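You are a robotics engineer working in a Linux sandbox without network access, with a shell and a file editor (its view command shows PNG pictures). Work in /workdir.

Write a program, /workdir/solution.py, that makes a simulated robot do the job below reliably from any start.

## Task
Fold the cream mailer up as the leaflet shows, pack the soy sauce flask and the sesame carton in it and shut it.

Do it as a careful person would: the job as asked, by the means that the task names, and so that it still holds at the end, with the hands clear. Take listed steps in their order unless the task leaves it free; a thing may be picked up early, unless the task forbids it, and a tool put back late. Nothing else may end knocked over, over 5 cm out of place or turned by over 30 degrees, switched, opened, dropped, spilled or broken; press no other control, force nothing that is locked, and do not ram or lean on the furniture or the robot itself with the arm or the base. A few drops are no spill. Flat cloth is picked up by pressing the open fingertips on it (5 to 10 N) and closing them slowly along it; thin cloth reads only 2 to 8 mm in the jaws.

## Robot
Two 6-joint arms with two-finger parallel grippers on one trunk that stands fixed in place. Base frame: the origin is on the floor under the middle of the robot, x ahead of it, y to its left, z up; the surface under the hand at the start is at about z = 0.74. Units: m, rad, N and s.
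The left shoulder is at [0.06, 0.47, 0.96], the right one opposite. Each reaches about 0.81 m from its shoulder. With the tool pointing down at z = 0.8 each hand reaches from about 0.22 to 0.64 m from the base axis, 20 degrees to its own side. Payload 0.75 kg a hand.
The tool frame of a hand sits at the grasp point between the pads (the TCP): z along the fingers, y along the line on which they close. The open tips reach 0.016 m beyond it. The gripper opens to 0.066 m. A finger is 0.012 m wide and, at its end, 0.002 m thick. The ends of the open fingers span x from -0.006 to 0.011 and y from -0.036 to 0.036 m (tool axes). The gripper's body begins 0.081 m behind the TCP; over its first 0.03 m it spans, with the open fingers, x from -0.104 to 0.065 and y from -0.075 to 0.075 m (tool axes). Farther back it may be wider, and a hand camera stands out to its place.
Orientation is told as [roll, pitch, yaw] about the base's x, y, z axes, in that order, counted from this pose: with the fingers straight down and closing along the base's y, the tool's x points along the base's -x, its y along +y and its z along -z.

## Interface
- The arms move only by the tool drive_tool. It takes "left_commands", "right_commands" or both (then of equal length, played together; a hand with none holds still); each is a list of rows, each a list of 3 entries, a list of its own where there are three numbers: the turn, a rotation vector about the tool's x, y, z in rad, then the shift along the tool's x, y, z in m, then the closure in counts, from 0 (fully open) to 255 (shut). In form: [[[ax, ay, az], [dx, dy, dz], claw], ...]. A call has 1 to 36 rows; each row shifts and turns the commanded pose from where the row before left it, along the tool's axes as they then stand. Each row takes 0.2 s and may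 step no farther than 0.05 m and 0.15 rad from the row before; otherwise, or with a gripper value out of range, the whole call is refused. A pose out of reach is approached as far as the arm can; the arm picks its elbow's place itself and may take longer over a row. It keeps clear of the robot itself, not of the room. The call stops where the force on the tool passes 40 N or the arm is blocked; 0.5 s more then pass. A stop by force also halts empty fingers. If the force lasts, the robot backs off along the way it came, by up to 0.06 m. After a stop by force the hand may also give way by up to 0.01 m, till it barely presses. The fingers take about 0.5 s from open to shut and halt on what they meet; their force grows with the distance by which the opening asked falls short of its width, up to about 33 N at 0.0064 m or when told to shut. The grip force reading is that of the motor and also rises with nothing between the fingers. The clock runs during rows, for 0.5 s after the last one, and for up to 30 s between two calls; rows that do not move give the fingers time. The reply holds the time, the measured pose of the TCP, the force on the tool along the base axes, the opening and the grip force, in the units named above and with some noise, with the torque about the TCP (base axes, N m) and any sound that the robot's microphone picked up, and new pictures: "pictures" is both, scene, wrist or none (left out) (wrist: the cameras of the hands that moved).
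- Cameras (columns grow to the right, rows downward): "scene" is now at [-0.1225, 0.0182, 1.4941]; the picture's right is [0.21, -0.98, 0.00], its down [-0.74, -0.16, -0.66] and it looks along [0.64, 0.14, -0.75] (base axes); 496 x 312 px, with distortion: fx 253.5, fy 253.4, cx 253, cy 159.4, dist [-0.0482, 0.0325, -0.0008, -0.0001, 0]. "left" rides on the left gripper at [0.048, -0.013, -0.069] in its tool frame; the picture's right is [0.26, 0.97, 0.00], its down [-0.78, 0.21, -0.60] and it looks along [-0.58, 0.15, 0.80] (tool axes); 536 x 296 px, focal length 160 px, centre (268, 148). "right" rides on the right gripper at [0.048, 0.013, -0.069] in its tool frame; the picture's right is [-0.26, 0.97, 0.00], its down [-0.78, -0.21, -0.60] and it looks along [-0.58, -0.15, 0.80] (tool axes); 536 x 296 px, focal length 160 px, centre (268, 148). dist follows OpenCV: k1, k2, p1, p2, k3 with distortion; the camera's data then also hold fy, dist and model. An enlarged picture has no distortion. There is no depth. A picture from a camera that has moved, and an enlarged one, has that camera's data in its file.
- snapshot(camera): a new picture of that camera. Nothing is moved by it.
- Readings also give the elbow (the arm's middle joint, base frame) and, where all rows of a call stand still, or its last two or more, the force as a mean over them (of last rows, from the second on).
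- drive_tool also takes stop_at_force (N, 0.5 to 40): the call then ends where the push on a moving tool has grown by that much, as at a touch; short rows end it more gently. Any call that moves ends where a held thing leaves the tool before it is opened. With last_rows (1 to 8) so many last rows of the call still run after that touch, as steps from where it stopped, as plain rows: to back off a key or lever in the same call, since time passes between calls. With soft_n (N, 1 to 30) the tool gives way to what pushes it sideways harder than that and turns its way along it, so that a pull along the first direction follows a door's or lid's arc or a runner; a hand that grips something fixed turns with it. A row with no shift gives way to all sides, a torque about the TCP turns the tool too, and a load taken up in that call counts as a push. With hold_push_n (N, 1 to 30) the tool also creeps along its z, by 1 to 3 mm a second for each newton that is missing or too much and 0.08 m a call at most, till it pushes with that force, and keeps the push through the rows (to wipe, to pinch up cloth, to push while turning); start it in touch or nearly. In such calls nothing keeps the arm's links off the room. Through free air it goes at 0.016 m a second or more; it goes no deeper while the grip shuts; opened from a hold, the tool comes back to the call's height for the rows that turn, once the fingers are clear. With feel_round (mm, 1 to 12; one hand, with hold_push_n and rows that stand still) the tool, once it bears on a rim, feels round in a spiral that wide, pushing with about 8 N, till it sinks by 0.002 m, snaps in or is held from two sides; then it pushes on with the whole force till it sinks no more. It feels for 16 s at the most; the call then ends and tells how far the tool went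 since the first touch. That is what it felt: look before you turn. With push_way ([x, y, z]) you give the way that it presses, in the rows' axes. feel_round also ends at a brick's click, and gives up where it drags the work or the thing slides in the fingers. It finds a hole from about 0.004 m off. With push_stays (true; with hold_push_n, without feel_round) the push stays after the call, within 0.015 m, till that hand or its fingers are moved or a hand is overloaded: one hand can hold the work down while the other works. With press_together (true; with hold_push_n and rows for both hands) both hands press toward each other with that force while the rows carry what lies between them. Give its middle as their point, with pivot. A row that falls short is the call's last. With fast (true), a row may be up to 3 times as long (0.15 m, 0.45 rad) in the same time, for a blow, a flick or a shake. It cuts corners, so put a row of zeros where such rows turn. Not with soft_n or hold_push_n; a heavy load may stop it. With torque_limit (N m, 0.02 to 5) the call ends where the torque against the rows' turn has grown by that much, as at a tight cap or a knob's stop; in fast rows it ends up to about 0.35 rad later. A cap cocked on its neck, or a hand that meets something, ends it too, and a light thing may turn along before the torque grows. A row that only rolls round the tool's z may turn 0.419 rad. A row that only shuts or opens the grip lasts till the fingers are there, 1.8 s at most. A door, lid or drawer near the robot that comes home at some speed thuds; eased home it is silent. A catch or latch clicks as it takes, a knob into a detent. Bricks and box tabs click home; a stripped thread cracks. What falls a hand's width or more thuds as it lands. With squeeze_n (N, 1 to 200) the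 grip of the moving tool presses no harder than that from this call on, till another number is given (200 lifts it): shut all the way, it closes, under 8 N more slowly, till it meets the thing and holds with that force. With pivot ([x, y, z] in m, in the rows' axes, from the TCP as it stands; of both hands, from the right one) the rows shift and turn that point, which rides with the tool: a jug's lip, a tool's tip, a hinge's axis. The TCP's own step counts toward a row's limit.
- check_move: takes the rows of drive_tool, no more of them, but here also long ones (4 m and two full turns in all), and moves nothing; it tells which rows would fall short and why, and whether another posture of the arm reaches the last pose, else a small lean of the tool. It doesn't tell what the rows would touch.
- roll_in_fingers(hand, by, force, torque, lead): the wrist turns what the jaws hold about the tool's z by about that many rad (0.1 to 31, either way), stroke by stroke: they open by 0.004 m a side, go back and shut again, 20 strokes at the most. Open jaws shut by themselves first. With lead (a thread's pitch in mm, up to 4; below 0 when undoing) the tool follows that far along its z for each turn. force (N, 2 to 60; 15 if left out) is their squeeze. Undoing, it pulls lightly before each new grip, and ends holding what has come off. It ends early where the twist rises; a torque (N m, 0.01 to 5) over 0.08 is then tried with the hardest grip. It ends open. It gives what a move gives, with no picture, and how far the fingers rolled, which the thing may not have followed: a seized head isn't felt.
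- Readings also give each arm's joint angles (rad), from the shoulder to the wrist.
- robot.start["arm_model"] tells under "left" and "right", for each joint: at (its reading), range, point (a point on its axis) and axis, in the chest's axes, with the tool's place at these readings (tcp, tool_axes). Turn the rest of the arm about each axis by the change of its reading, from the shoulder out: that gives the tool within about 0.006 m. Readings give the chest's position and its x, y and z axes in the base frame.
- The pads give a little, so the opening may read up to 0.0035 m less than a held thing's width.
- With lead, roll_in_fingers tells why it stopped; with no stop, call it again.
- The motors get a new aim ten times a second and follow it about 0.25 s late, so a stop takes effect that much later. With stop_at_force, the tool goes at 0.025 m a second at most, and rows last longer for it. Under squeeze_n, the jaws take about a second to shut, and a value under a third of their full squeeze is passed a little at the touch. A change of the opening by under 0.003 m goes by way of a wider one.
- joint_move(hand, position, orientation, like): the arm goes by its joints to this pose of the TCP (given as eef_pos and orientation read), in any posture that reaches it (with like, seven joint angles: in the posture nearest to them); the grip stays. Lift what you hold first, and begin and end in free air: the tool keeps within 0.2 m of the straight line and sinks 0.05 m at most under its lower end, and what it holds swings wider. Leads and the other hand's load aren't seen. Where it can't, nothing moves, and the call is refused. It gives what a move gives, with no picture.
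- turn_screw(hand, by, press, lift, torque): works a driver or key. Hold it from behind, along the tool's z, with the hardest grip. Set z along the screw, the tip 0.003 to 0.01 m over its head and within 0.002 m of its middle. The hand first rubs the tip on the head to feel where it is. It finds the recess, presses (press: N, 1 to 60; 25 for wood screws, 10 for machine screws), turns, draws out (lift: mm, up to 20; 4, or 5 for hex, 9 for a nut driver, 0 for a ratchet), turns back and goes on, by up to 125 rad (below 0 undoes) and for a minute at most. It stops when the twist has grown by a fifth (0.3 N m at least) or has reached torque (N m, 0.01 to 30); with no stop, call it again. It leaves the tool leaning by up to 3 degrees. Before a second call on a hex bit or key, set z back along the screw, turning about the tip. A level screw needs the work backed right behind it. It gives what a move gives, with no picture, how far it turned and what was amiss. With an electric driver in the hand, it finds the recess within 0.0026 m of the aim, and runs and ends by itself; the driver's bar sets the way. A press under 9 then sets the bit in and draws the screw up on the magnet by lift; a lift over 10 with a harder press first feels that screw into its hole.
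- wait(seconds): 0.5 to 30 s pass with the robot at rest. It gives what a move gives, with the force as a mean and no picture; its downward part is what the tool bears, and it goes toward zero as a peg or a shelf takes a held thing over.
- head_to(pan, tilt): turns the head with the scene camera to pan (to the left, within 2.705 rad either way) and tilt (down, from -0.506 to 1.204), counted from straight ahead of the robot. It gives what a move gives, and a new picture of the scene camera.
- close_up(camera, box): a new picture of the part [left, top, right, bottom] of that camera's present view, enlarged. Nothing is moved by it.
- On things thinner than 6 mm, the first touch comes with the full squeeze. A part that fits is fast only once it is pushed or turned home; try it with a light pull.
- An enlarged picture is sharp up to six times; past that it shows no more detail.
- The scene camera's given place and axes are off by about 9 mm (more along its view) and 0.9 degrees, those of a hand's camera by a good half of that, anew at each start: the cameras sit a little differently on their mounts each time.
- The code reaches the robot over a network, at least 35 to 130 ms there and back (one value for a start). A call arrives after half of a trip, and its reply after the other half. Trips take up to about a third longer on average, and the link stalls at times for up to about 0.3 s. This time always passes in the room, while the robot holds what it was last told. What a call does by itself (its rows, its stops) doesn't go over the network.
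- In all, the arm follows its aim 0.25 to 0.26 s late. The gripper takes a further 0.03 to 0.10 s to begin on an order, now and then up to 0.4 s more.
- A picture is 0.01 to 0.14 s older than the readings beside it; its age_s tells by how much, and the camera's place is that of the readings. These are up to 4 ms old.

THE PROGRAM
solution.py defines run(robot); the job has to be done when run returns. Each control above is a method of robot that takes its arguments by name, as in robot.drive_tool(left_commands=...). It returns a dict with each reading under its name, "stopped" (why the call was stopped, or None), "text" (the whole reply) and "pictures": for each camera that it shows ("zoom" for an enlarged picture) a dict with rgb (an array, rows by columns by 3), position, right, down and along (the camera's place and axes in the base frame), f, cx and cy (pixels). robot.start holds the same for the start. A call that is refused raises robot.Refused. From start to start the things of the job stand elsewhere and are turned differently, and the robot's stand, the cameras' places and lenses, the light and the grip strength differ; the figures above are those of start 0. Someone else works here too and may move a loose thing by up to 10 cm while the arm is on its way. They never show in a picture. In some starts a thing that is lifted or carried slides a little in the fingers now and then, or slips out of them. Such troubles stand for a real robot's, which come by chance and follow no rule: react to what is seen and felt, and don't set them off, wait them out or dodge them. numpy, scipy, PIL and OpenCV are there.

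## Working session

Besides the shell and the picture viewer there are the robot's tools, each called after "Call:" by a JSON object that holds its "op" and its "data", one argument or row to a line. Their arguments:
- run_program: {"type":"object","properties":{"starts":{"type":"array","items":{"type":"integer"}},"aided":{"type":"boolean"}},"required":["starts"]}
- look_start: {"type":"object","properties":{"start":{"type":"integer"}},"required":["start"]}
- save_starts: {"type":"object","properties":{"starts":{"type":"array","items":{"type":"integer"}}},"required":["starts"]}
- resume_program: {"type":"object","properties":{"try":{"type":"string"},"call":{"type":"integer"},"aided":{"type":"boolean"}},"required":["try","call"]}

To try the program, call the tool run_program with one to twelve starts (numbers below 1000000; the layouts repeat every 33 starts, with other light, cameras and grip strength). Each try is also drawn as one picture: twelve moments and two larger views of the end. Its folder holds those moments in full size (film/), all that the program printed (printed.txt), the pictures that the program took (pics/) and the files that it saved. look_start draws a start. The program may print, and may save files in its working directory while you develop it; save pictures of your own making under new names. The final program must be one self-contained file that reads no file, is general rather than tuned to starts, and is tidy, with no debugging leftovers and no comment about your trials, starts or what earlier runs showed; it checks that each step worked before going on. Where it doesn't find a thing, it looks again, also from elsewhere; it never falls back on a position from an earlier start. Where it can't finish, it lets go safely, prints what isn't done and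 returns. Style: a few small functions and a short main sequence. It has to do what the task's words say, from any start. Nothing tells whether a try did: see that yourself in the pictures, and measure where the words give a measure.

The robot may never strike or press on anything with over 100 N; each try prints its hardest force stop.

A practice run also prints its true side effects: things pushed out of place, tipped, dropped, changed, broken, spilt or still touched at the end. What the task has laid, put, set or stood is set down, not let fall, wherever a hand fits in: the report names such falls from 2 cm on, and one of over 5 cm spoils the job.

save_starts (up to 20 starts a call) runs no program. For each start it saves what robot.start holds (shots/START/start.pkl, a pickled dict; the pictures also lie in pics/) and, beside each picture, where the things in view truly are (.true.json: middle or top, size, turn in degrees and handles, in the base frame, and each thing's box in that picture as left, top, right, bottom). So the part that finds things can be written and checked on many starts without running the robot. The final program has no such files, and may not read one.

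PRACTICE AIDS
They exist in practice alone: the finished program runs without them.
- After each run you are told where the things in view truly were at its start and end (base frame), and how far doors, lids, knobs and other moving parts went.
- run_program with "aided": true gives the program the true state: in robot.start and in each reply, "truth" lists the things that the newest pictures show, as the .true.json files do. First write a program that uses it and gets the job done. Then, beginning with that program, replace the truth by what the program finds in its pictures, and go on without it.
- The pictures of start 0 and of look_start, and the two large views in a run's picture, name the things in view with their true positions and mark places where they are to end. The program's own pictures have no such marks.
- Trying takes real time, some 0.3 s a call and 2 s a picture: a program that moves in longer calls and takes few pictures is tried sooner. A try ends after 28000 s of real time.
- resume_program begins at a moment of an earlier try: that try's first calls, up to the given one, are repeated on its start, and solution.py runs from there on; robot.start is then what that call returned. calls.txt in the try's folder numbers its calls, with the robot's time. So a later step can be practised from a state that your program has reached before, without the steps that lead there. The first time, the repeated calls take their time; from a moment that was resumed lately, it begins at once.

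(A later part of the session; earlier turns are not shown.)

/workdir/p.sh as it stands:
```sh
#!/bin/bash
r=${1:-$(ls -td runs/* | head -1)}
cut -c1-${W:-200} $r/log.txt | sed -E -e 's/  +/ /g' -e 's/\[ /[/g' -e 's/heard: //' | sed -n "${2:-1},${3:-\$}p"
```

Call:
{"op": "run_program", "data": {
  "starts": [0,9,15,18,46],
  "aided": true
}}

```text
start 0: the program ran to its end; ended at 583 s after 274 calls; force stops 0; side effects: none; picture: runs/062_start0/film.png
truly, at the start (base frame, m): cream mailer middle [0.381, 0.134, 0.741], turned -63.0 degrees; soy sauce flask middle [0.408, -0.181, 0.759], turned -7.0 degrees; cream mailer inside top [0.385, 0.136, 0.743], turned -63.0 degrees; sesame carton middle [0.494, -0.194, 0.758], turned -14.0 degrees; cream mailer front wall middle [0.299, 0.092, 0.741], turned to 0.0 degrees (shut 90.0, open 0.0); cream mailer left front ear middle [0.245, 0.201, 0.741], turned to -0.0 degrees (shut 90.0, open 0.0); cream mailer left outer wall middle [0.322, 0.252, 0.741], turned to -0.0 degrees (shut 90.0, open 0.0); cream mailer right front ear middle [0.355, -0.015, 0.741], turned to -0.0 degrees (shut 90.0, open 0.0); cream mailer back wall middle [0.464, 0.176, 0.741], turned to -0.0 degrees (shut 90.0, open 0.0); cream mailer right outer wall middle [0.441, 0.016, 0.741], turned to -0.0 degrees (shut 90.0, open 0.0); cream mailer left wall top middle [0.305, 0.285, 0.741], turned to 0.0 degrees (shut 90.0, open 0.0); cream mailer left back ear middle [0.408, 0.284, 0.741], turned to 0.0 degrees (shut 90.0, open 0.0); cream mailer right wall top middle [0.458, -0.016, 0.741], turned to 0.0 degrees (shut 90.0, open 0.0); yellow board middle [0.449, -0.191, 0.744], turned -10.0 degrees; cream mailer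 right back ear middle [0.517, 0.067, 0.741], turned to 0.0 degrees (shut 90.0, open 0.0); cream mailer left inner wall middle [0.288, 0.317, 0.741], turned to 0.0 degrees (shut 90.0, open 0.0)
truly, at the end (base frame, m): cream mailer middle [0.359, 0.102, 0.741], turned -76.0 degrees; soy sauce flask middle [0.36, 0.104, 0.754], turned -166.0 degrees; cream mailer inside top [0.363, 0.103, 0.743], turned -76.0 degrees; sesame carton middle [0.364, 0.101, 0.775], turned 14.0 degrees; cream mailer left wall top middle [0.336, 0.194, 0.809], turned to 82.2 degrees (shut 90.0, open 0.0); cream mailer left outer wall middle [0.335, 0.197, 0.775], turned to 89.6 degrees (shut 90.0, open 0.0); cream mailer left inner wall middle [0.337, 0.19, 0.776], turned to 97.1 degrees (shut 90.0, open 0.0); cream mailer left front ear middle [0.301, 0.185, 0.776], turned to 89.5 degrees (shut 90.0, open 0.0); cream mailer left lid wing middle [0.34, 0.182, 0.782], turned to 101.3 degrees (shut 90.0, open 0.0); cream mailer lid middle [0.36, 0.102, 0.806], turned to 91.2 degrees (shut 90.0, open 0.0); yellow board middle [0.449, -0.191, 0.744], turned -10.0 degrees; cream mailer back wall middle [0.416, 0.116, 0.775], turned to 91.1 degrees (shut 90.0, open 0.0); cream mailer tuck flap middle [0.305, 0.088, 0.774], turned to 88.3 degrees (shut 90.0, open 0.0); cream mailer front wall middle [0.299, 0.086, 0.775], turned to 84.4 degrees (shut 90.0, open 0.0)
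truly, parts that move: cream mailer front wall turns from 90 (shut) to 0 (open) degrees: 0 at the start, -0.3 to 146.9 on the way, 84.4 at the end; cream mailer left front ear turns from 90 (shut) to 0 (open) degrees: -0 at the start, -23.5 to 162.3 on the way, 89.5 at the end; cream mailer left outer wall turns from 90 (shut) to 0 (open) degrees: -0 at the start, -1.4 to 90.3 on the way, 89.6 at the end; cream mailer right front ear turns from 90 (shut) to 0 (open) degrees: -0 at the start, -25 to 146.7 on the way, 89.5 at the end; cream mailer back wall turns from 90 (shut) to 0 (open) degrees: -0 at the start, -0.1 to 146.8 on the way, 91.1 at the end; cream mailer right outer wall turns from 90 (shut) to 0 (open) degrees: -0 at the start, -0.4 to 90.4 on the way, 89.6 at the end; cream mailer left wall top turns from 90 (shut) to 0 (open) degrees: 0 at the start, -0.2 to 98.2 on the way, 82.2 at the end; cream mailer left back ear turns from 90 (shut) to 0 (open) degrees: 0 at the start, -24 to 153.1 on the way, 89.5 at the end

start 9: the program ran to its end; ended at 651 s after 302 calls; force stops 0; side effects: none; picture: runs/062_start9/film.png
truly, at the start (base frame, m): cream mailer middle [0.471, 0.287, 0.741], turned -64.0 degrees; soy sauce flask middle [0.619, -0.222, 0.759], turned -172.0 degrees; cream mailer inside top [0.474, 0.289, 0.743], turned -64.0 degrees; sesame carton middle [0.533, -0.233, 0.758], turned -179.0 degrees; cream mailer front wall middle [0.388, 0.248, 0.741], turned to 0.0 degrees (shut 90.0, open 0.0); cream mailer right front ear middle [0.441, 0.139, 0.741], turned to -0.0 degrees (shut 90.0, open 0.0); cream mailer left front ear middle [0.336, 0.357, 0.741], turned to -0.0 degrees (shut 90.0, open 0.0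); cream mailer left outer wall middle [0.414, 0.406, 0.741], turned to -0.0 degrees (shut 90.0, open 0.0); cream mailer left wall top middle [0.398, 0.44, 0.741], turned to 0.0 degrees (shut 90.0, open 0.0); cream mailer right inner wall middle [0.56, 0.103, 0.741], turned to 0.0 degrees (shut 90.0, open 0.0); yellow board middle [0.577, -0.224, 0.744], turned -175.0 degrees; cream mailer right wall top middle [0.544, 0.135, 0.741], turned to 0.0 degrees (shut 90.0, open 0.0); cream mailer right outer wall middle [0.528, 0.169, 0.741], turned to -0.0 degrees (shut 90.0, open 0.0); cream mailer back wall middle [0.554, 0.328, 0.741], turned to -0.0 degrees (shut 90.0, open 0.0); cream mailer left inner wall middle [0.382, 0.472, 0.741], turned to 0.0 degrees (shut 90.0, open 0.0); cream mailer left back ear middle [0.5, 0.436, 0.741], turned to 0.0 degrees (shut 90.0, open 0.0)
truly, at the end (base frame, m): cream mailer middle [0.4, 0.093, 0.741], turned -77.0 degrees; soy sauce flask middle [0.403, 0.093, 0.754], turned -164.0 degrees; cream mailer inside top [0.403, 0.094, 0.743], turned -77.0 degrees; cream mailer left wall top middle [0.379, 0.186, 0.809], turned to 87.9 degrees (shut 90.0, open 0.0); cream mailer left outer wall middle [0.378, 0.189, 0.775], turned to 89.6 degrees (shut 90.0, open 0.0); cream mailer left front ear middle [0.344, 0.178, 0.776], turned to 89.7 degrees (shut 90.0, open 0.0); cream mailer left inner wall middle [0.38, 0.182, 0.776], turned to 91.4 degrees (shut 90.0, open 0.0); cream mailer left lid wing middle [0.383, 0.173, 0.782], turned to 101.2 degrees (shut 90.0, open 0.0); cream mailer lid middle [0.4, 0.093, 0.806], turned to 91.2 degrees (shut 90.0, open 0.0); cream mailer front wall middle [0.339, 0.079, 0.775], turned to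 85.1 degrees (shut 90.0, open 0.0); cream mailer tuck flap middle [0.344, 0.081, 0.774], turned to 88.4 degrees (shut 90.0, open 0.0)
truly, parts that move: cream mailer front wall turns from 90 (shut) to 0 (open) degrees: 0 at the start, -0.1 to 146.4 on the way, 85.1 at the end; cream mailer right front ear turns from 90 (shut) to 0 (open) degrees: -0 at the start, -23.4 to 148.7 on the way, 89.5 at the end; cream mailer left front ear turns from 90 (shut) to 0 (open) degrees: -0 at the start, -22.4 to 157.4 on the way, 89.7 at the end; cream mailer left outer wall turns from 90 (shut) to 0 (open) degrees: -0 at the start, -1.2 to 90.4 on the way, 89.6 at the end; cream mailer left wall top turns from 90 (shut) to 0 (open) degrees: 0 at the start, -0.2 to 98.8 on the way, 87.9 at the end; cream mailer right inner wall turns from 90 (shut) to 0 (open) degrees: 0 at the start, 0 to 109.3 on the way, 86.1 at the end; cream mailer right wall top turns from 90 (shut) to 0 (open) degrees: 0 at the start, -0.6 to 98.8 on the way, 93.3 at the end; cream mailer right outer wall turns from 90 (shut) to 0 (open) degrees: -0 at the start, -0.1 to 90.4 on the way, 89.6 at the end
38 roll_right_side: the right back ear is not folded in

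start 15: the program ran to its end; ended at 590 s after 283 calls; force stops 0; side effects: none; picture: runs/062_start15/film.png
truly, at the start (base frame, m): cream mailer middle [0.319, 0.122, 0.741], turned -62.0 degrees; soy sauce flask middle [0.431, -0.308, 0.759], turned 77.0 degrees; cream mailer inside top [0.322, 0.124, 0.743], turned -62.0 degrees; sesame carton middle [0.452, -0.224, 0.758], turned 70.0 degrees; cream mailer back wall middle [0.401, 0.165, 0.741], turned to -0.0 degrees (shut 90.0, open 0.0); cream mailer front wall middle [0.237, 0.079, 0.741], turned to 0.0 degrees (shut 90.0, open 0.0); cream mailer left outer wall middle [0.257, 0.239, 0.741], turned to -0.0 degrees (shut 90.0, open 0.0); cream mailer left back ear middle [0.343, 0.272, 0.741], turned to 0.0 degrees (shut 90.0, open 0.0); cream mailer left front ear middle [0.181, 0.187, 0.741], turned to -0.0 degrees (shut 90.0, open 0.0); cream mailer left wall top middle [0.24, 0.271, 0.741], turned to 0.0 degrees (shut 90.0, open 0.0); cream mailer right outer wall middle [0.38, 0.005, 0.741], turned to -0.0 degrees (shut 90.0, open 0.0); cream mailer right back ear middle [0.456, 0.057, 0.741], turned to 0.0 degrees (shut 90.0, open 0.0); cream mailer lid middle [0.481, 0.208, 0.741], turned to -0.0 degrees (shut 90.0, open 0.0); cream mailer right front ear middle [0.295, -0.028, 0.741], turned to -0.0 degrees (shut 90.0, open 0.0); cream mailer left inner wall middle [0.223, 0.303, 0.741], turned to 0.0 degrees (shut 90.0, open 0.0); cream mailer left lid wing middle [0.429, 0.307, 0.741], turned to 0.0 degrees (shut 90.0, open 0.0)
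truly, at the end (base frame, m): cream mailer middle [0.333, 0.086, 0.741], turned -75.0 degrees; soy sauce flask middle [0.335, 0.082, 0.754], turned 13.0 degrees; cream mailer inside top [0.337, 0.087, 0.743], turned -75.0 degrees; sesame carton middle [0.337, 0.09, 0.775], turned -164.0 degrees; cream mailer left wall top middle [0.309, 0.178, 0.809], turned to 84.2 degrees (shut 90.0, open 0.0); cream mailer left outer wall middle [0.308, 0.182, 0.775], turned to 89.6 degrees (shut 90.0, open 0.0); cream mailer left inner wall middle [0.31, 0.175, 0.776], turned to 95.1 degrees (shut 90.0, open 0.0); cream mailer left lid wing middle [0.313, 0.166, 0.782], turned to 101.2 degrees (shut 90.0, open 0.0); cream mailer left front ear middle [0.275, 0.169, 0.776], turned to 89.5 degrees (shut 90.0, open 0.0); yellow board middle [0.444, -0.268, 0.744], turned 74.0 degrees; cream mailer lid middle [0.333, 0.086, 0.806], turned to 91.2 degrees (shut 90.0, open 0.0); cream mailer back wall middle [0.39, 0.101, 0.775], turned to 91.1 degrees (shut 90.0, open 0.0); cream mailer tuck flap middle [0.278, 0.072, 0.774], turned to 88.3 degrees (shut 90.0, open 0.0); cream mailer front wall middle [0.273, 0.07, 0.775], turned to 84.5 degrees (shut 90.0, open 0.0)
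truly, parts that move: cream mailer back wall turns from 90 (shut) to 0 (open) degrees: -0 at the start, -0 to 146.8 on the way, 91.1 at the end; cream mailer front wall turns from 90 (shut) to 0 (open) degrees: 0 at the start, 0 to 147.4 on the way, 84.5 at the end; cream mailer left outer wall turns from 90 (shut) to 0 (open) degrees: -0 at the start, -3 to 90.3 on the way, 89.6 at the end; cream mailer left back ear turns from 90 (shut) to 0 (open) degrees: 0 at the start, -24.7 to 152.3 on the way, 89.5 at the end; cream mailer left front ear turns from 90 (shut) to 0 (open) degrees: -0 at the start, -25.4 to 161.1 on the way, 89.5 at the end; cream mailer left wall top turns from 90 (shut) to 0 (open) degrees: 0 at the start, -0.1 to 95.2 on the way, 84.2 at the end; cream mailer right outer wall turns from 90 (shut) to 0 (open) degrees: -0 at the start, -0.1 to 90.4 on the way, 89.6 at the end; cream mailer right back ear turns from 90 (shut) to 0 (open) degrees: 0 at the start, -25.5 to 142.2 on the way, 89.5 at the end

start 18: the program ran to its end; ended at 590 s after 283 calls; force stops 0; side effects: none; picture: runs/062_start18/film.png
truly, at the start (base frame, m): cream mailer middle [0.337, 0.267, 0.741], turned -102.0 degrees; soy sauce flask middle [0.431, -0.107, 0.759], turned 165.0 degrees; cream mailer inside top [0.341, 0.266, 0.743], turned -102.0 degrees; sesame carton middle [0.347, -0.084, 0.758], turned 158.0 degrees; cream mailer right inner wall middle [0.293, 0.066, 0.741], turned to 0.0 degrees (shut 90.0, open 0.0); cream mailer right wall top middle [0.301, 0.102, 0.741], turned to 0.0 degrees (shut 90.0, open 0.0); yellow board middle [0.39, -0.093, 0.744], turned 162.0 degrees; cream mailer front wall middle [0.247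, 0.286, 0.741], turned to 0.0 degrees (shut 90.0, open 0.0); cream mailer left outer wall middle [0.365, 0.396, 0.741], turned to -0.0 degrees (shut 90.0, open 0.0); cream mailer right outer wall middle [0.309, 0.138, 0.741], turned to -0.0 degrees (shut 90.0, open 0.0); cream mailer left front ear middle [0.273, 0.405, 0.741], turned to -0.0 degrees (shut 90.0, open 0.0); cream mailer back wall middle [0.427, 0.247, 0.741], turned to -0.0 degrees (shut 90.0, open 0.0); cream mailer left wall top middle [0.372, 0.432, 0.741], turned to 0.0 degrees (shut 90.0, open 0.0); cream mailer left back ear middle [0.451, 0.366, 0.741], turned to 0.0 degrees (shut 90.0, open 0.0); cream mailer right back ear middle [0.4, 0.129, 0.741], turned to 0.0 degrees (shut 90.0, open 0.0); cream mailer right front ear middle [0.222, 0.168, 0.741], turned to -0.0 degrees (shut 90.0, open 0.0)
truly, at the end (base frame, m): cream mailer middle [0.303, 0.141, 0.741], turned -83.0 degrees; soy sauce flask middle [0.304, 0.142, 0.754], turned -173.0 degrees; cream mailer inside top [0.307, 0.141, 0.743], turned -83.0 degrees; sesame carton middle [0.307, 0.142, 0.775], turned -177.0 degrees; cream mailer left wall top middle [0.291, 0.235, 0.809], turned to 84.4 degrees (shut 90.0, open 0.0); cream mailer left outer wall middle [0.291, 0.238, 0.775], turned to 89.6 degrees (shut 90.0, open 0.0); cream mailer left back ear middle [0.323, 0.239, 0.773], turned to 89.5 degrees (shut 90.0, open 0.0); cream mailer left inner wall middle [0.292, 0.231, 0.776], turned to 95.0 degrees (shut 90.0, open 0.0); cream mailer left front ear middle [0.256, 0.231, 0.776], turned to 89.5 degrees (shut 90.0, open 0.0); cream mailer left lid wing middle [0.294, 0.222, 0.782], turned to 101.2 degrees (shut 90.0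, open 0.0); cream mailer lid middle [0.303, 0.141, 0.806], turned to 91.2 degrees (shut 90.0, open 0.0); cream mailer back wall middle [0.36, 0.148, 0.775], turned to 91.1 degrees (shut 90.0, open 0.0); cream mailer tuck flap middle [0.246, 0.134, 0.774], turned to 88.3 degrees (shut 90.0, open 0.0); cream mailer front wall middle [0.241, 0.133, 0.775], turned to 85.1 degrees (shut 90.0, open 0.0)
truly, parts that move: cream mailer right inner wall turns from 90 (shut) to 0 (open) degrees: 0 at the start, 0 to 109.6 on the way, 86.3 at the end; cream mailer right wall top turns from 90 (shut) to 0 (open) degrees: 0 at the start, -0.6 to 98.1 on the way, 93.1 at the end; cream mailer front wall turns from 90 (shut) to 0 (open) degrees: 0 at the start, 0 to 145 on the way, 85.1 at the end; cream mailer left outer wall turns from 90 (shut) to 0 (open) degrees: -0 at the start, -0 to 90.4 on the way, 89.6 at the end; cream mailer right outer wall turns from 90 (shut) to 0 (open) degrees: -0 at the start, -0.1 to 90.4 on the way, 89.6 at the end; cream mailer left front ear turns from 90 (shut) to 0 (open) degrees: -0 at the start, -18.8 to 153.8 on the way, 89.5 at the end; cream mailer back wall turns from 90 (shut) to 0 (open) degrees: -0 at the start, -0 to 145.7 on the way, 91.1 at the end; cream mailer left wall top turns from 90 (shut) to 0 (open) degrees: 0 at the start, -0.2 to 97.3 on the way, 84.4 at the end

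start 46: the program ran to its end; ended at 635 s after 301 calls; force stops 1, the hardest at 40 N; side effects: none; picture: runs/062_start46/film.png
truly, at the start (base frame, m): cream mailer middle [0.347, 0.24, 0.741], turned -115.0 degrees; soy sauce flask middle [0.36, -0.224, 0.759], turned -10.0 degrees; cream mailer inside top [0.35, 0.238, 0.743], turned -115.0 degrees; sesame carton middle [0.446, -0.241, 0.758], turned -17.0 degrees; cream mailer back wall middle [0.431, 0.201, 0.741], turned to -0.0 degrees (shut 90.0, open 0.0); cream mailer front wall middle [0.263, 0.279, 0.741], turned to 0.0 degrees (shut 90.0, open 0.0); cream mailer right outer wall middle [0.291, 0.12, 0.741], turned to -0.0 degrees (shut 90.0, open 0.0); cream mailer right back ear middle [0.378, 0.092, 0.741], turned to 0.0 degrees (shut 90.0, open 0.0); cream mailer left outer wall middle [0.402, 0.36, 0.741], turned to -0.0 degrees (shut 90.0, open 0.0); cream mailer right front ear middle [0.213, 0.168, 0.741], turned to -0.0 degrees (shut 90.0, open 0.0); cream mailer left back ear middle [0.48, 0.312, 0.741], turned to 0.0 degrees (shut 90.0, open 0.0); cream mailer right wall top middle [0.276, 0.087, 0.741], turned to 0.0 degrees (shut 90.0, open 0.0); cream mailer lid middle [0.513, 0.163, 0.741], turned to -0.0 degrees (shut 90.0, open 0.0); cream mailer left front ear middle [0.315, 0.388, 0.741], turned to -0.0 degrees (shut 90.0, open 0.0); cream mailer left wall top middle [0.418, 0.393, 0.741], turned to 0.0 degrees (shut 90.0, open 0.0); cream mailer right inner wall middle [0.26, 0.054, 0.741], turned to 0.0 degrees (shut 90.0, open 0.0)
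truly, at the end (base frame, m): cream mailer middle [0.331, 0.13, 0.741], turned -77.0 degrees; sesame carton middle [0.336, 0.129, 0.775], turned 13.0 degrees; cream mailer left wall top middle [0.309, 0.222, 0.809], turned to 85.6 degrees (shut 90.0, open 0.0); cream mailer left outer wall middle [0.309, 0.226, 0.775], turned to 89.6 degrees (shut 90.0, open 0.0); cream mailer left back ear middle [0.341, 0.23, 0.773], turned to 89.5 degrees (shut 90.0, open 0.0); cream mailer left inner wall middle [0.31, 0.219, 0.776], turned to 93.8 degrees (shut 90.0, open 0.0); cream mailer left front ear middle [0.274, 0.214, 0.776], turned to 89.5 degrees (shut 90.0, open 0.0); cream mailer left lid wing middle [0.313, 0.21, 0.782], turned to 101.1 degrees (shut 90.0, open 0.0); yellow board middle [0.402, -0.235, 0.744], turned -13.0 degrees; cream mailer lid middle [0.331, 0.13, 0.806], turned to 91.2 degrees (shut 90.0, open 0.0); cream mailer back wall middle [0.388, 0.143, 0.775], turned to 91.1 degrees (shut 90.0, open 0.0); cream mailer tuck flap middle [0.276, 0.117, 0.774], turned to 88.3 degrees (shut 90.0, open 0.0); cream mailer front wall middle [0.27, 0.116, 0.775], turned to 83.9 degrees (shut 90.0, open 0.0)
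truly, parts that move: cream mailer back wall turns from 90 (shut) to 0 (open) degrees: -0 at the start, -0.4 to 145.5 on the way, 91.1 at the end; cream mailer front wall turns from 90 (shut) to 0 (open) degrees: 0 at the start, 0 to 144.9 on the way, 83.9 at the end; cream mailer right outer wall turns from 90 (shut) to 0 (open) degrees: -0 at the start, -0 to 90.4 on the way, 89.6 at the end; cream mailer right back ear turns from 90 (shut) to 0 (open) degrees: 0 at the start, -21.7 to 142.1 on the way, 89.5 at the end; cream mailer left outer wall turns from 90 (shut) to 0 (open) degrees: -0 at the start, -0.1 to 90.3 on the way, 89.6 at the end; cream mailer right front ear turns from 90 (shut) to 0 (open) degrees: -0 at the start, -19.6 to 150.4 on the way, 89.5 at the end; cream mailer left back ear turns from 90 (shut) to 0 (open) degrees: 0 at the start, -21.9 to 151.2 on the way, 89.5 at the end; cream mailer right wall top turns from 90 (shut) to 0 (open) degrees: 0 at the start, -0.6 to 98.1 on the way, 83.9 at the end
10 raise_wall: a move was stopped: stopped in row 6 (left hand): the force on the tool passed its limit at 40 N (
```

View /workdir/runs/062_start9/film.png

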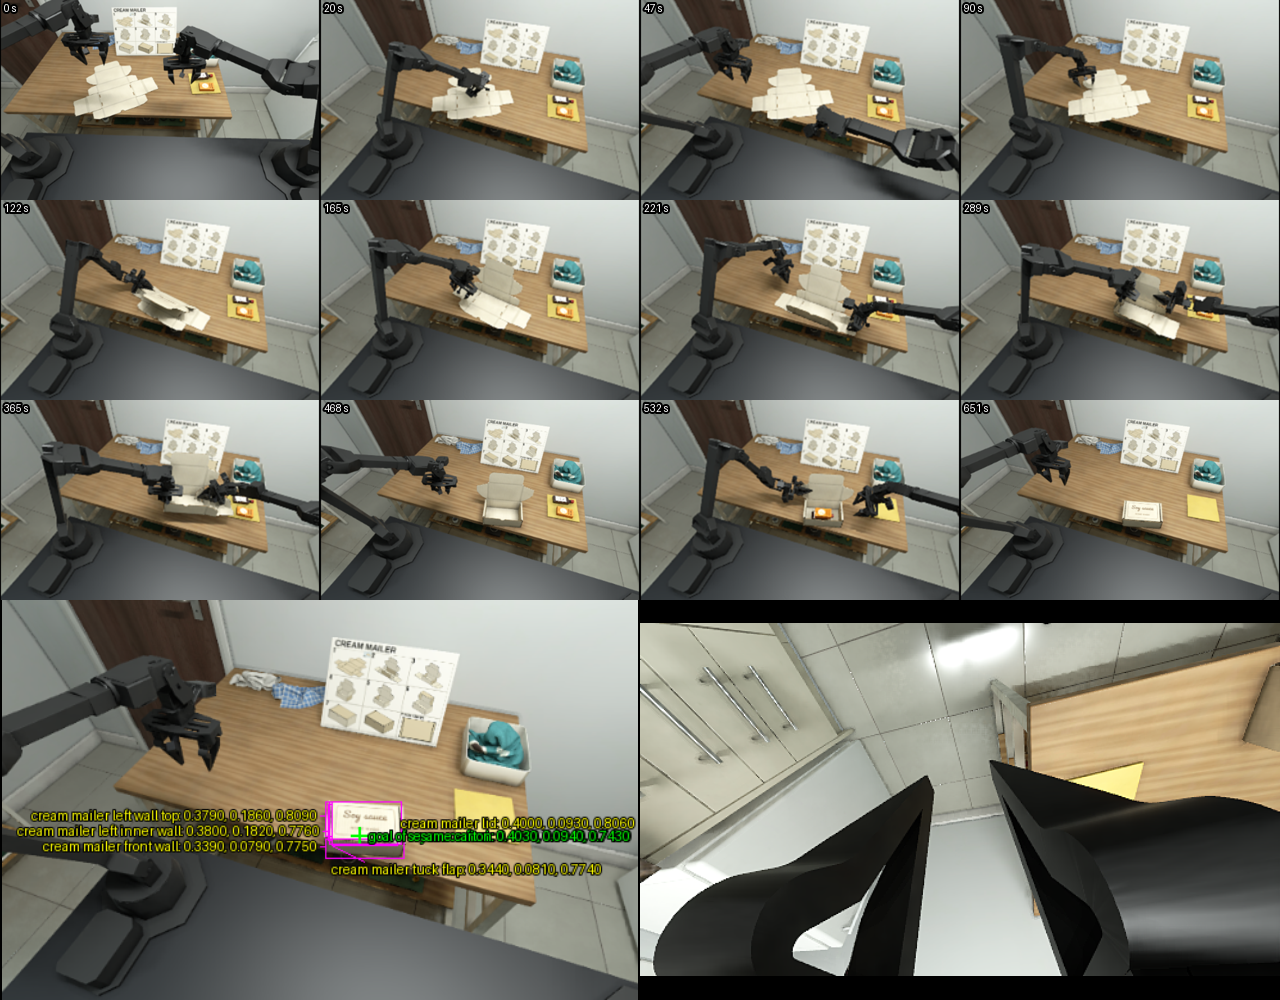

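```bash
cd /workdir && cp solution.py dev/sol_062_dbg.py && W=170 ./p.sh runs/062_start9 | sed -n '1,110p'
```

```text
0 LOOK calibrate:861 6s d=-0,0,0.0 t0 | L-99,227,261 w66.2 fit 0.98 
1 LOOK calibrate:870 36s d=-0,0,0.0 t0 | L-98,229,261 w66.2 fit 0.98 
2 LOOK calibrate:861 36s d=0,-0,-0.0 t0 | L-83,224,261 w66.2 fit 0.98 
3 LOOK calibrate:870 66s d=-0,-0,-0.0 t0 | L-85,225,260 w66.2 fit 0.98 
 place [0.489 0.184] -13.0 ease 0.19 clear 0.015 from 0.34
 place [0.424 0.16 ] -12.0 ease 0.17 clear 0.009 from 0.23
 place [0.419 0.088] 11.0 ease 0.16 clear 0.008 from 0.21
4 LOOK raise_wall:966 66s d=-0,0,0.0 t0 | L-85,225,260 w66.2 fit 0.98 b?-0 
 place [0.467 0.304] 32.0 ease 0.15 clear 0.008 from 0.05
5 draw_blank:946 84s d=-11,20,3.7 t0 | L8,230,4 w0.0 
6 draw_blank:947 86s d=-11,20,4.1 t0 | L5,236,105 w0.0 
7 LOOK draw_blank:949 86s d=-0,-0,-0.0 t0 | L32,214,105 w0.0 fit 1.00 
8 LOOK raise_ear:895 90s d=-0,0,0.1 t0 | L91,119,71 w65.8 fit 0.99 
9 LOOK raise_ear:907 104s d=0,0,0.0 t0 lbe=27 | L90,137,86 w65.9 fit 1.01 
 bite -2.4 True 49.3
10 LOOK raise_wall:974 143s d=-1,-1,0.2 t0 lbe=4 b=86 rbe=-11 | L45,180,77 w45.1 fit 0.87 b?87 
11 LOOK raise_wall:966 143s d=-1,-1,0.2 t0 | L45,180,77 w45.1 fit 0.88 f?-0 
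12 LOOK raise_ear:895 151s d=-1,-0,0.1 t0 | L-90,120,72 w65.4 fit 0.91 
13 LOOK raise_ear:907 165s d=-1,-1,-0.3 t0 lfe=27 | L-91,138,85 w65.7 fit 0.88 
 bite -2.4 True 48.6
14 LOOK raise_wall:974 201s d=-1,-1,0.0 t0 lfe=4 f=87 b=79 rfe=-10 | L-51,182,80 w44.9 fit 0.91 f?87 
15 LOOK fold_left_ears:1022 201s d=-1,-1,0.0 t0 | L-51,182,80 w44.9 fit 0.90 
 place [0.434 0.125] -10.0 ease 0.17 clear 0.018 from 0.05
16 draw_blank:946 212s d=4,-21,-2.3 t0 | L50,181,4 w0.0 
17 draw_blank:947 214s d=4,-22,-2.2 t0 | L52,172,103 w0.0 
18 LOOK draw_blank:949 214s d=-1,-1,-0.1 t0 | L41,195,103 w0.0 fit 0.95 
19 LOOK hold_panel:988 222s d=-1,-1,-0.2 t0 | L42,195,106 w0.0 R1,-189,6 w66.1 fit 0.92 
20 LOOK fold_left_ears:1028 242s d=-1,-1,-0.2 t0 lbe=89 | L30,164,101 w0.0 R1,-189,6 w66.1 fit 0.91 lbe?89 
21 LOOK fold_left_ears:1028 259s d=-1,-1,0.0 t0 lfe=93 | L-27,164,102 w0.0 R2,-189,6 w66.1 fit 0.89 lfe?94 
22 LOOK raise_left_side:1068 265s d=-1,-1,0.1 t0 f=73 b=73 | L-26,165,103 w0.0 fit 0.92 lo?0 
23 LOOK raise_left_side:1072 274s d=-1,-1,-0.3 t0 b=79 | L-25,166,105 w0.0 R85,-64,131 w2.0 fit 0.91 
24 LOOK raise_left_side:1088 297s d=-1,-1,-0.2 t0 lo=47 | L-21,189,127 w40.0 R72,-176,151 w40.0 fit 0.87 lo?48 
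25 LOOK roll_left_side:1157 297s d=-1,-1,-0.2 t0 | L-21,189,127 w40.0 R72,-176,151 w40.0 fit 0.90 lo?48 
26 LOOK hold_panel:988 308s d=-1,-1,-0.0 t0 | L-23,187,128 w40.0 R-1,-190,6 w65.8 fit 0.84 
27 LOOK nudge_front:1100 315s d=-1,-1,-0.1 t0 f=88 | L-93,49,130 w0.0 R-1,-191,6 w65.8 fit 0.82 lfe?97 
28 roll:1137 325s d=-1,-1,0.2 t0 lt=99 lo=90 li=40 | L-22,84,42 w31.3 R0,-191,6 w65.9 
 STOP row 10 (left ): the held thing left the tool; the commanded pose is no
29 roll:1139 330s d=-2,-1,0.7 t0 li=100 lt=80 | L-17,94,28 w12.8 R-1,-191,6 w65.9 
30 roll:1142 332s d=-2,-1,0.7 t0 | L-17,93,28 w9.3 R-1,-191,6 w65.9 click, click
31 roll:1145 333s d=-2,-1,0.7 t0 li=94 lt=86 b=86 | L-19,94,10 w9.4 R-1,-190,6 w65.9 
32 roll:1146 335s d=-2,-1,0.7 t0 | L-21,96,7 w13.3 R-1,-191,6 w65.9 
33 LOOK roll_right_side:1200 341s d=-1,-1,0.0 t0 | L-33,97,86 w29.6 fit 0.78 ro?-0 li?97 
34 take_wall:1170 346s d=-1,-1,0.0 t0 | L-14,94,25 w8.0 
35 LOOK take_wall:1173 346s d=-2,-1,0.0 t0 | L-15,94,25 w8.0 fit 0.80 lt?83 li?97 
36 fold_right_ears:1184 350s d=5,-51,21.8 t1 | L-43,31,131 w8.0 
37 LOOK fold_right_ears:1189 367s d=0,-1,-0.2 t2 rbe=84 | L-13,93,26 w8.1 R22,-168,92 w0.0 fit 0.64 rbe?-5 lt?83 
## roll_right_side: the right back ear is not folded in
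38 before let_go 367s d=0,-1,-0.2 t2 | L-13,93,26 w8.1 R22,-168,92 w0.0 
39 LOOK roll_right_side:1200 388s d=-1,-0,-0.1 t0 | fit 0.81 ro?0 li?97 
40 take_wall:1170 395s d=-1,-1,0.0 t0 | L-15,93,26 w8.3 
41 LOOK take_wall:1173 395s d=-1,-0,0.0 t0 | L-16,94,26 w8.3 fit 0.74 rbe?-5 lt?83 
42 fold_right_ears:1184 399s d=-4,0,-1.0 t0 | L-17,95,134 w8.3 
43 LOOK fold_right_ears:1189 417s d=-1,-1,-0.2 t0 rbe=88 | L-15,94,26 w8.4 R26,-166,94 w0.1 fit 0.68 rbe?89 lt?83 
44 LOOK fold_right_ears:1189 434s d=0,-1,-0.2 t1 rfe=88 | L-14,94,26 w8.4 R-21,-164,96 w0.1 fit 0.68 rfe?88 lt?83 
45 fold_right_ears:1192 442s d=3,1,0.6 t1 ri=8 rt=8 ro=40 | L-12,95,-87 w8.3 R-19,-179,-35 w4.0 
46 roll:1137 446s d=-1,-0,0.3 t0 rt=99 ro=90 ri=31 | L-15,94,26 w8.3 R-19,-87,46 w33.4 
47 roll:1139 450s d=-0,-0,-0.0 t0 ri=101 rt=73 | L-15,94,26 w8.3 R-13,-93,30 w13.5 
 STOP row 3 (right ): the held thing left the tool; the commanded pose is no
 STOP row 3 (right ): the held thing left the tool; the commanded pose is no
48 roll:1142 454s d=-0,-0,0.3 t0 rt=78 | L-15,94,25 w8.3 R-14,-95,30 w9.2 
49 roll:1145 456s d=-0,-1,0.2 t0 ri=97 rt=84 | L-15,93,25 w8.3 R-17,-96,11 w9.2 click, click
50 roll:1146 458s d=-2,-2,-0.5 t0 | L-15,93,25 w8.3 R-20,-98,7 w13.0 
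51 LOOK roll_right_side:1210 462s d=-1,-1,-0.1 t0 | fit 0.92 lt?83 li?97 
52 LOOK bring_box:1215 462s d=-1,-1,-0.1 t0 | fit 0.93 lt?83 li?97 
53 LOOK packed:1273 462s d=-1,-1,-0.1 t0 | fit 0.94 lt?83 li?97 
54 flask find 467s d=-0,-1,-0.1 t0 | 0.52 err -4,-0,-1 z0.748 t0 
55 flask pick 476s d=-0,-1,-0.6 t0 | 0.63 err -1,3,-1 z0.748 t0 
56 LOOK pack:1284 481s d=-1,-1,-0.1 t0 | fit 0.94 lt?83 li?97 
57 put:1263 487s d=-1,-1,-0.2 t0 | R-18,5,102 w52.1 
58 put:1266 488s d=1,-2,0.9 t0 | R2,5,23 w52.1 
59 put:1267 490s d=-1,-2,1.1 t0 | R3,6,25 w63.2 
60 put:1268 493s d=-2,-2,0.7 t0 | R-16,-148,101 w63.2 
61 LOOK packed:1273 493s d=-0,-1,-0.2 t0 | R-17,-146,101 w63.2 fit 0.92 lt?83 
62 LOOK bring_box:1215 493s d=-0,-1,-0.2 t0 | R-16,-146,101 w63.2 fit 0.92 lt?83 
63 LOOK packed:1273 493s d=-0,-1,-0.2 t0 | R-16,-146,101 w63.2 fit 0.91 lt?83 
64 carton find 499s d=-0,-1,-0.2 t0 | 0.73 err -3,1,0 z0.748 t0 
65 carton pick 505s d=-0,-1,-0.1 t0 | 0.33 err -3,5,-2 z0.748 t0 
66 LOOK pack:1284 510s d=-1,-1,-0.1 t0 | fit 0.93 lt?83 li?97 
67 put:1263 515s d=-1,-1,-0.2 t0 | R-18,4,102 w50.2 
68 put:1266 516s d=-1,-1,-0.2 t0 | R2,3,41 w50.2 
69 put:1267 517s d=-1,-1,-0.2 t0 | R4,4,41 w61.2 
70 put:1268 520s d=-1,-1,-0.2 t0 | R-16,-147,101 w61.2 
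71 LOOK packed:1273 520s d=-0,-1,-0.2 t0 | R-15,-147,101 w61.2 fit 0.92 lt?83 
72 LOOK bring_box:1215 520s d=0,-1,-0.2 t0 | R-15,-147,101 w61.2 fit 0.90 lt?83 
73 LOOK fold_wings_and_flap:1336 520s d=-0,-1,-0.2 t0 | R-15,-147,101 w61.2 fit 0.90 fl?-1 lt?83 
74 LOOK fold_wings_and_flap:1338 534s d=-2,-1,-0.0 t2 | L69,63,131 w1.8 R-19,-147,102 w61.2 fit 0.90 lt?83 li?97 
75 LOOK fold_wings_and_flap:1341 559s d=-1,-0,-0.0 t1 rw=172 | L63,175,151 w40.4 R70,-52,131 w7.7 fit 0.91 lt?83 rw?102 
76 LOOK crease_flap:1327 574s d=-1,-1,-0.3 t0 li=5 fl=65 lw=-7 | L34,158,196 w34.9 R65,-52,128 w7.6 fit 0.77 fl?66 lt?83 rw?102 
77 LOOK shut_lid:1365 601s d=-0,-1,-0.3 t0 rw=104 lw=102 li=1 | L47,179,157 w51.2 R55,-175,157 w51.7 fit 0.83 li?-0 lt?83 li?97 
78 shut_lid:1367 608s d=-0,-1,-0.3 t0 rt=91 ri=89 | L45,179,157 w51.2 R-33,-88,70 w29.9 
79 LOOK shut_lid:1368 608s d=-1,-1,-0.3 t0 | L44,179,157 w51.2 R-33,-88,70 w29.9 fit 0.72 lt?83 rt?83 ri?97 
80 shut_lid:1371 615s d=-1,-1,-0.1 t0 | L70,-1,182 w65.8 R-33,-88,70 w30.0 
81 shut_lid:1372 617s d=-1,-1,0.1 t0 li=18 b=91 | L16,4,167 w63.3 R-33,-88,70 w30.0 
82 shut_lid:1376 633s d=-3,1,1.3 t0 fl=101 li=66 | L-42,1,89 w66.1 R-33,-87,70 w30.2 
83 shut_lid:1377 635s d=-6,-1,0.8 t0 li=74 | L-49,-1,84 w66.1 R-34,-141,101 w29.6 
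84 shut_lid:1378 636s d=-6,-1,0.8 t0 li=91 fl=88 | L-52,-1,72 w66.0 R-35,-141,101 w29.6 
85 shut_lid:1381 647s d=-8,3,0.4 t0 | L-55,0,186 w66.1 R-36,-141,103 w29.6 
86 LOOK shut_lid:1384 651s d=1,-1,0.1 t0 | fit 1.09 li?94 lt?83 li?97 
```

```bash
cd /workdir && W=170 ./p.sh runs/062_start46 | sed -n '5,32p'; for s in 0 15 18 46; do echo == $s; W=150 ./p.sh runs/062_start$s | grep -E "##|STOP|bite|relocate|FAILED|flask|carton" | grep -v "held thing"; done
```

```text
 place [0.43 0.18] -15.0 ease 0.35 clear 0.074 from 0.35
 place [0.39 0.18] -12.0 ease 0.20 clear 0.070 from 0.18
 place [0.355 0.115] 13.0 ease 0.20 clear 0.066 from 0.20
4 LOOK raise_wall:966 68s d=-0,-0,-0.0 t0 | L-134,171,261 w66.1 fit 0.88 b?-0 
 place [0.349 0.246] -4.0 ease 0.16 clear -0.007 from -0.25
5 draw_blank:946 84s d=-27,-3,12.7 t0 | L-42,208,4 w0.1 
6 draw_blank:947 86s d=-28,-3,13.3 t0 | L-49,210,106 w0.1 
7 LOOK draw_blank:949 86s d=-0,-0,0.3 t0 | L27,213,106 w0.1 fit 0.91 
8 LOOK raise_ear:895 91s d=-0,-0,0.3 t0 | L89,118,71 w65.7 fit 0.87 
 STOP row 6 (left ): the force on the tool passed its limit at 40 N (the rea
9 FAILED raise_ear:902 97s d=-0,-3,0.1 t0 | L90,122,2 w51.7 
## raise_wall: a move was stopped: stopped in row 6 (left hand): the force on the tool passed its limit at 40 N (the readings are from after the stop); the commanded pose
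10 before let_go 97s d=-0,-3,0.1 t0 | L90,122,2 w51.7 
11 LOOK raise_wall:966 111s d=-0,-0,0.1 t0 | L-75,199,260 w65.8 fit 0.86 b?-0 
12 LOOK raise_ear:895 116s d=-0,-0,0.2 t0 | L91,119,70 w65.8 fit 0.84 
13 LOOK raise_ear:907 130s d=0,-0,0.4 t0 lbe=27 | L90,135,86 w65.8 fit 0.85 
 bite -2.4 True 51.1
14 LOOK raise_wall:974 168s d=0,-0,0.5 t0 lbe=4 b=85 rbe=-10 | L52,172,77 w45.5 fit 0.89 b?86 
15 LOOK raise_wall:966 168s d=-0,-0,0.5 t0 | L52,172,77 w45.5 fit 0.91 f?-1 
16 LOOK raise_ear:895 177s d=-0,0,0.2 t0 | L-90,120,73 w66.1 fit 0.92 
17 LOOK raise_ear:907 190s d=0,0,0.3 t0 | L-87,136,87 w65.9 fit 0.90 
 bite -2.4 False 46.2
18 LOOK raise_ear:895 193s d=0,0,0.1 t0 | L-89,119,73 w65.9 fit 0.92 
19 LOOK raise_ear:907 206s d=0,-0,0.2 t0 lfe=26 | L-91,135,87 w65.5 fit 0.92 
 bite -3.1 True 49.8
20 LOOK raise_wall:974 243s d=-0,-1,0.2 t0 lfe=3 f=86 b=78 rfe=-8 | L-50,180,78 w44.7 fit 0.89 f?86 
21 LOOK fold_left_ears:1022 243s d=-0,-0,0.2 t0 | L-50,180,78 w44.7 fit 0.88 
22 LOOK hold_panel:988 254s d=-0,-0,0.3 t0 | L-51,178,80 w44.7 R1,-190,6 w66.1 fit 0.87 rbe?-14 
== 0
 bite -2.4 True 51.0
 bite -2.4 True 51.3
45 flask find 402s d=1,0,0.1 t0 | 0.58 err 3,1,-1 z0.748 t0 
46 flask pick 410s d=1,0,0.1 t0 | 0.57 err -1,0,-1 z0.748 t0 
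55 carton find 435s d=1,0,0.1 t0 | 0.58 err 2,2,-1 z0.748 t0 
56 carton pick 440s d=1,0,-0.2 t0 | 0.40 err -0,-1,-7 z0.748 t0 
== 15
 bite -2.4 True 50.2
 bite -2.4 True 51.0
46 flask find 394s d=1,0,-0.2 t0 | 0.58 err 4,-3,-0 z0.748 t0 
47 flask pick 403s d=2,-0,-0.4 t0 | 0.60 err -1,-1,-0 z0.748 t0 
56 carton find 424s d=1,0,0.2 t0 | 0.51 err 2,-3,-1 z0.748 t0 
57 carton pick 430s d=1,-0,-0.5 t0 | 0.53 err 0,2,0 z0.748 t0 
== 18
 bite -2.4 True 51.2
 bite -2.4 True 50.5
49 flask find 415s d=1,-1,-0.2 t0 | 0.56 err 1,-2,-0 z0.748 t0 
50 flask pick 424s d=1,-1,-0.2 t0 | 0.47 err 3,-1,1 z0.748 t0 
59 carton find 444s d=1,-1,0.3 t0 | 0.55 err 1,-1,1 z0.748 t0 
60 carton pick 450s d=1,-1,0.1 t0 | R-22,-224,53 w64.4 0.35 err 0,0,-1 z0.748 t0 
== 46
 STOP row 6 (left ): the force on the tool passed its limit at 40 N (the rea
9 FAILED raise_ear:902 97s d=-0,-3,0.1 t0 | L90,122,2 w51.7 
## raise_wall: a move was stopped: stopped in row 6 (left hand): the force on the tool passed its limit at 40 N (the readings are from after the stop)
 bite -2.4 True 51.1
 bite -2.4 False 46.2
 bite -3.1 True 49.8
51 flask find 449s d=1,-0,0.1 t0 | 0.57 err 3,1,-0 z0.748 t0 
52 flask pick 457s d=1,-0,0.1 t0 | 0.60 err -0,1,-0 z0.748 t0 
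61 carton find 483s d=1,-1,0.4 t0 | 0.68 err 1,2,-0 z0.748 t0 
62 carton pick 488s d=2,-1,-0.3 t0 | 0.35 err 2,-2,-2 z0.748 t0 
```

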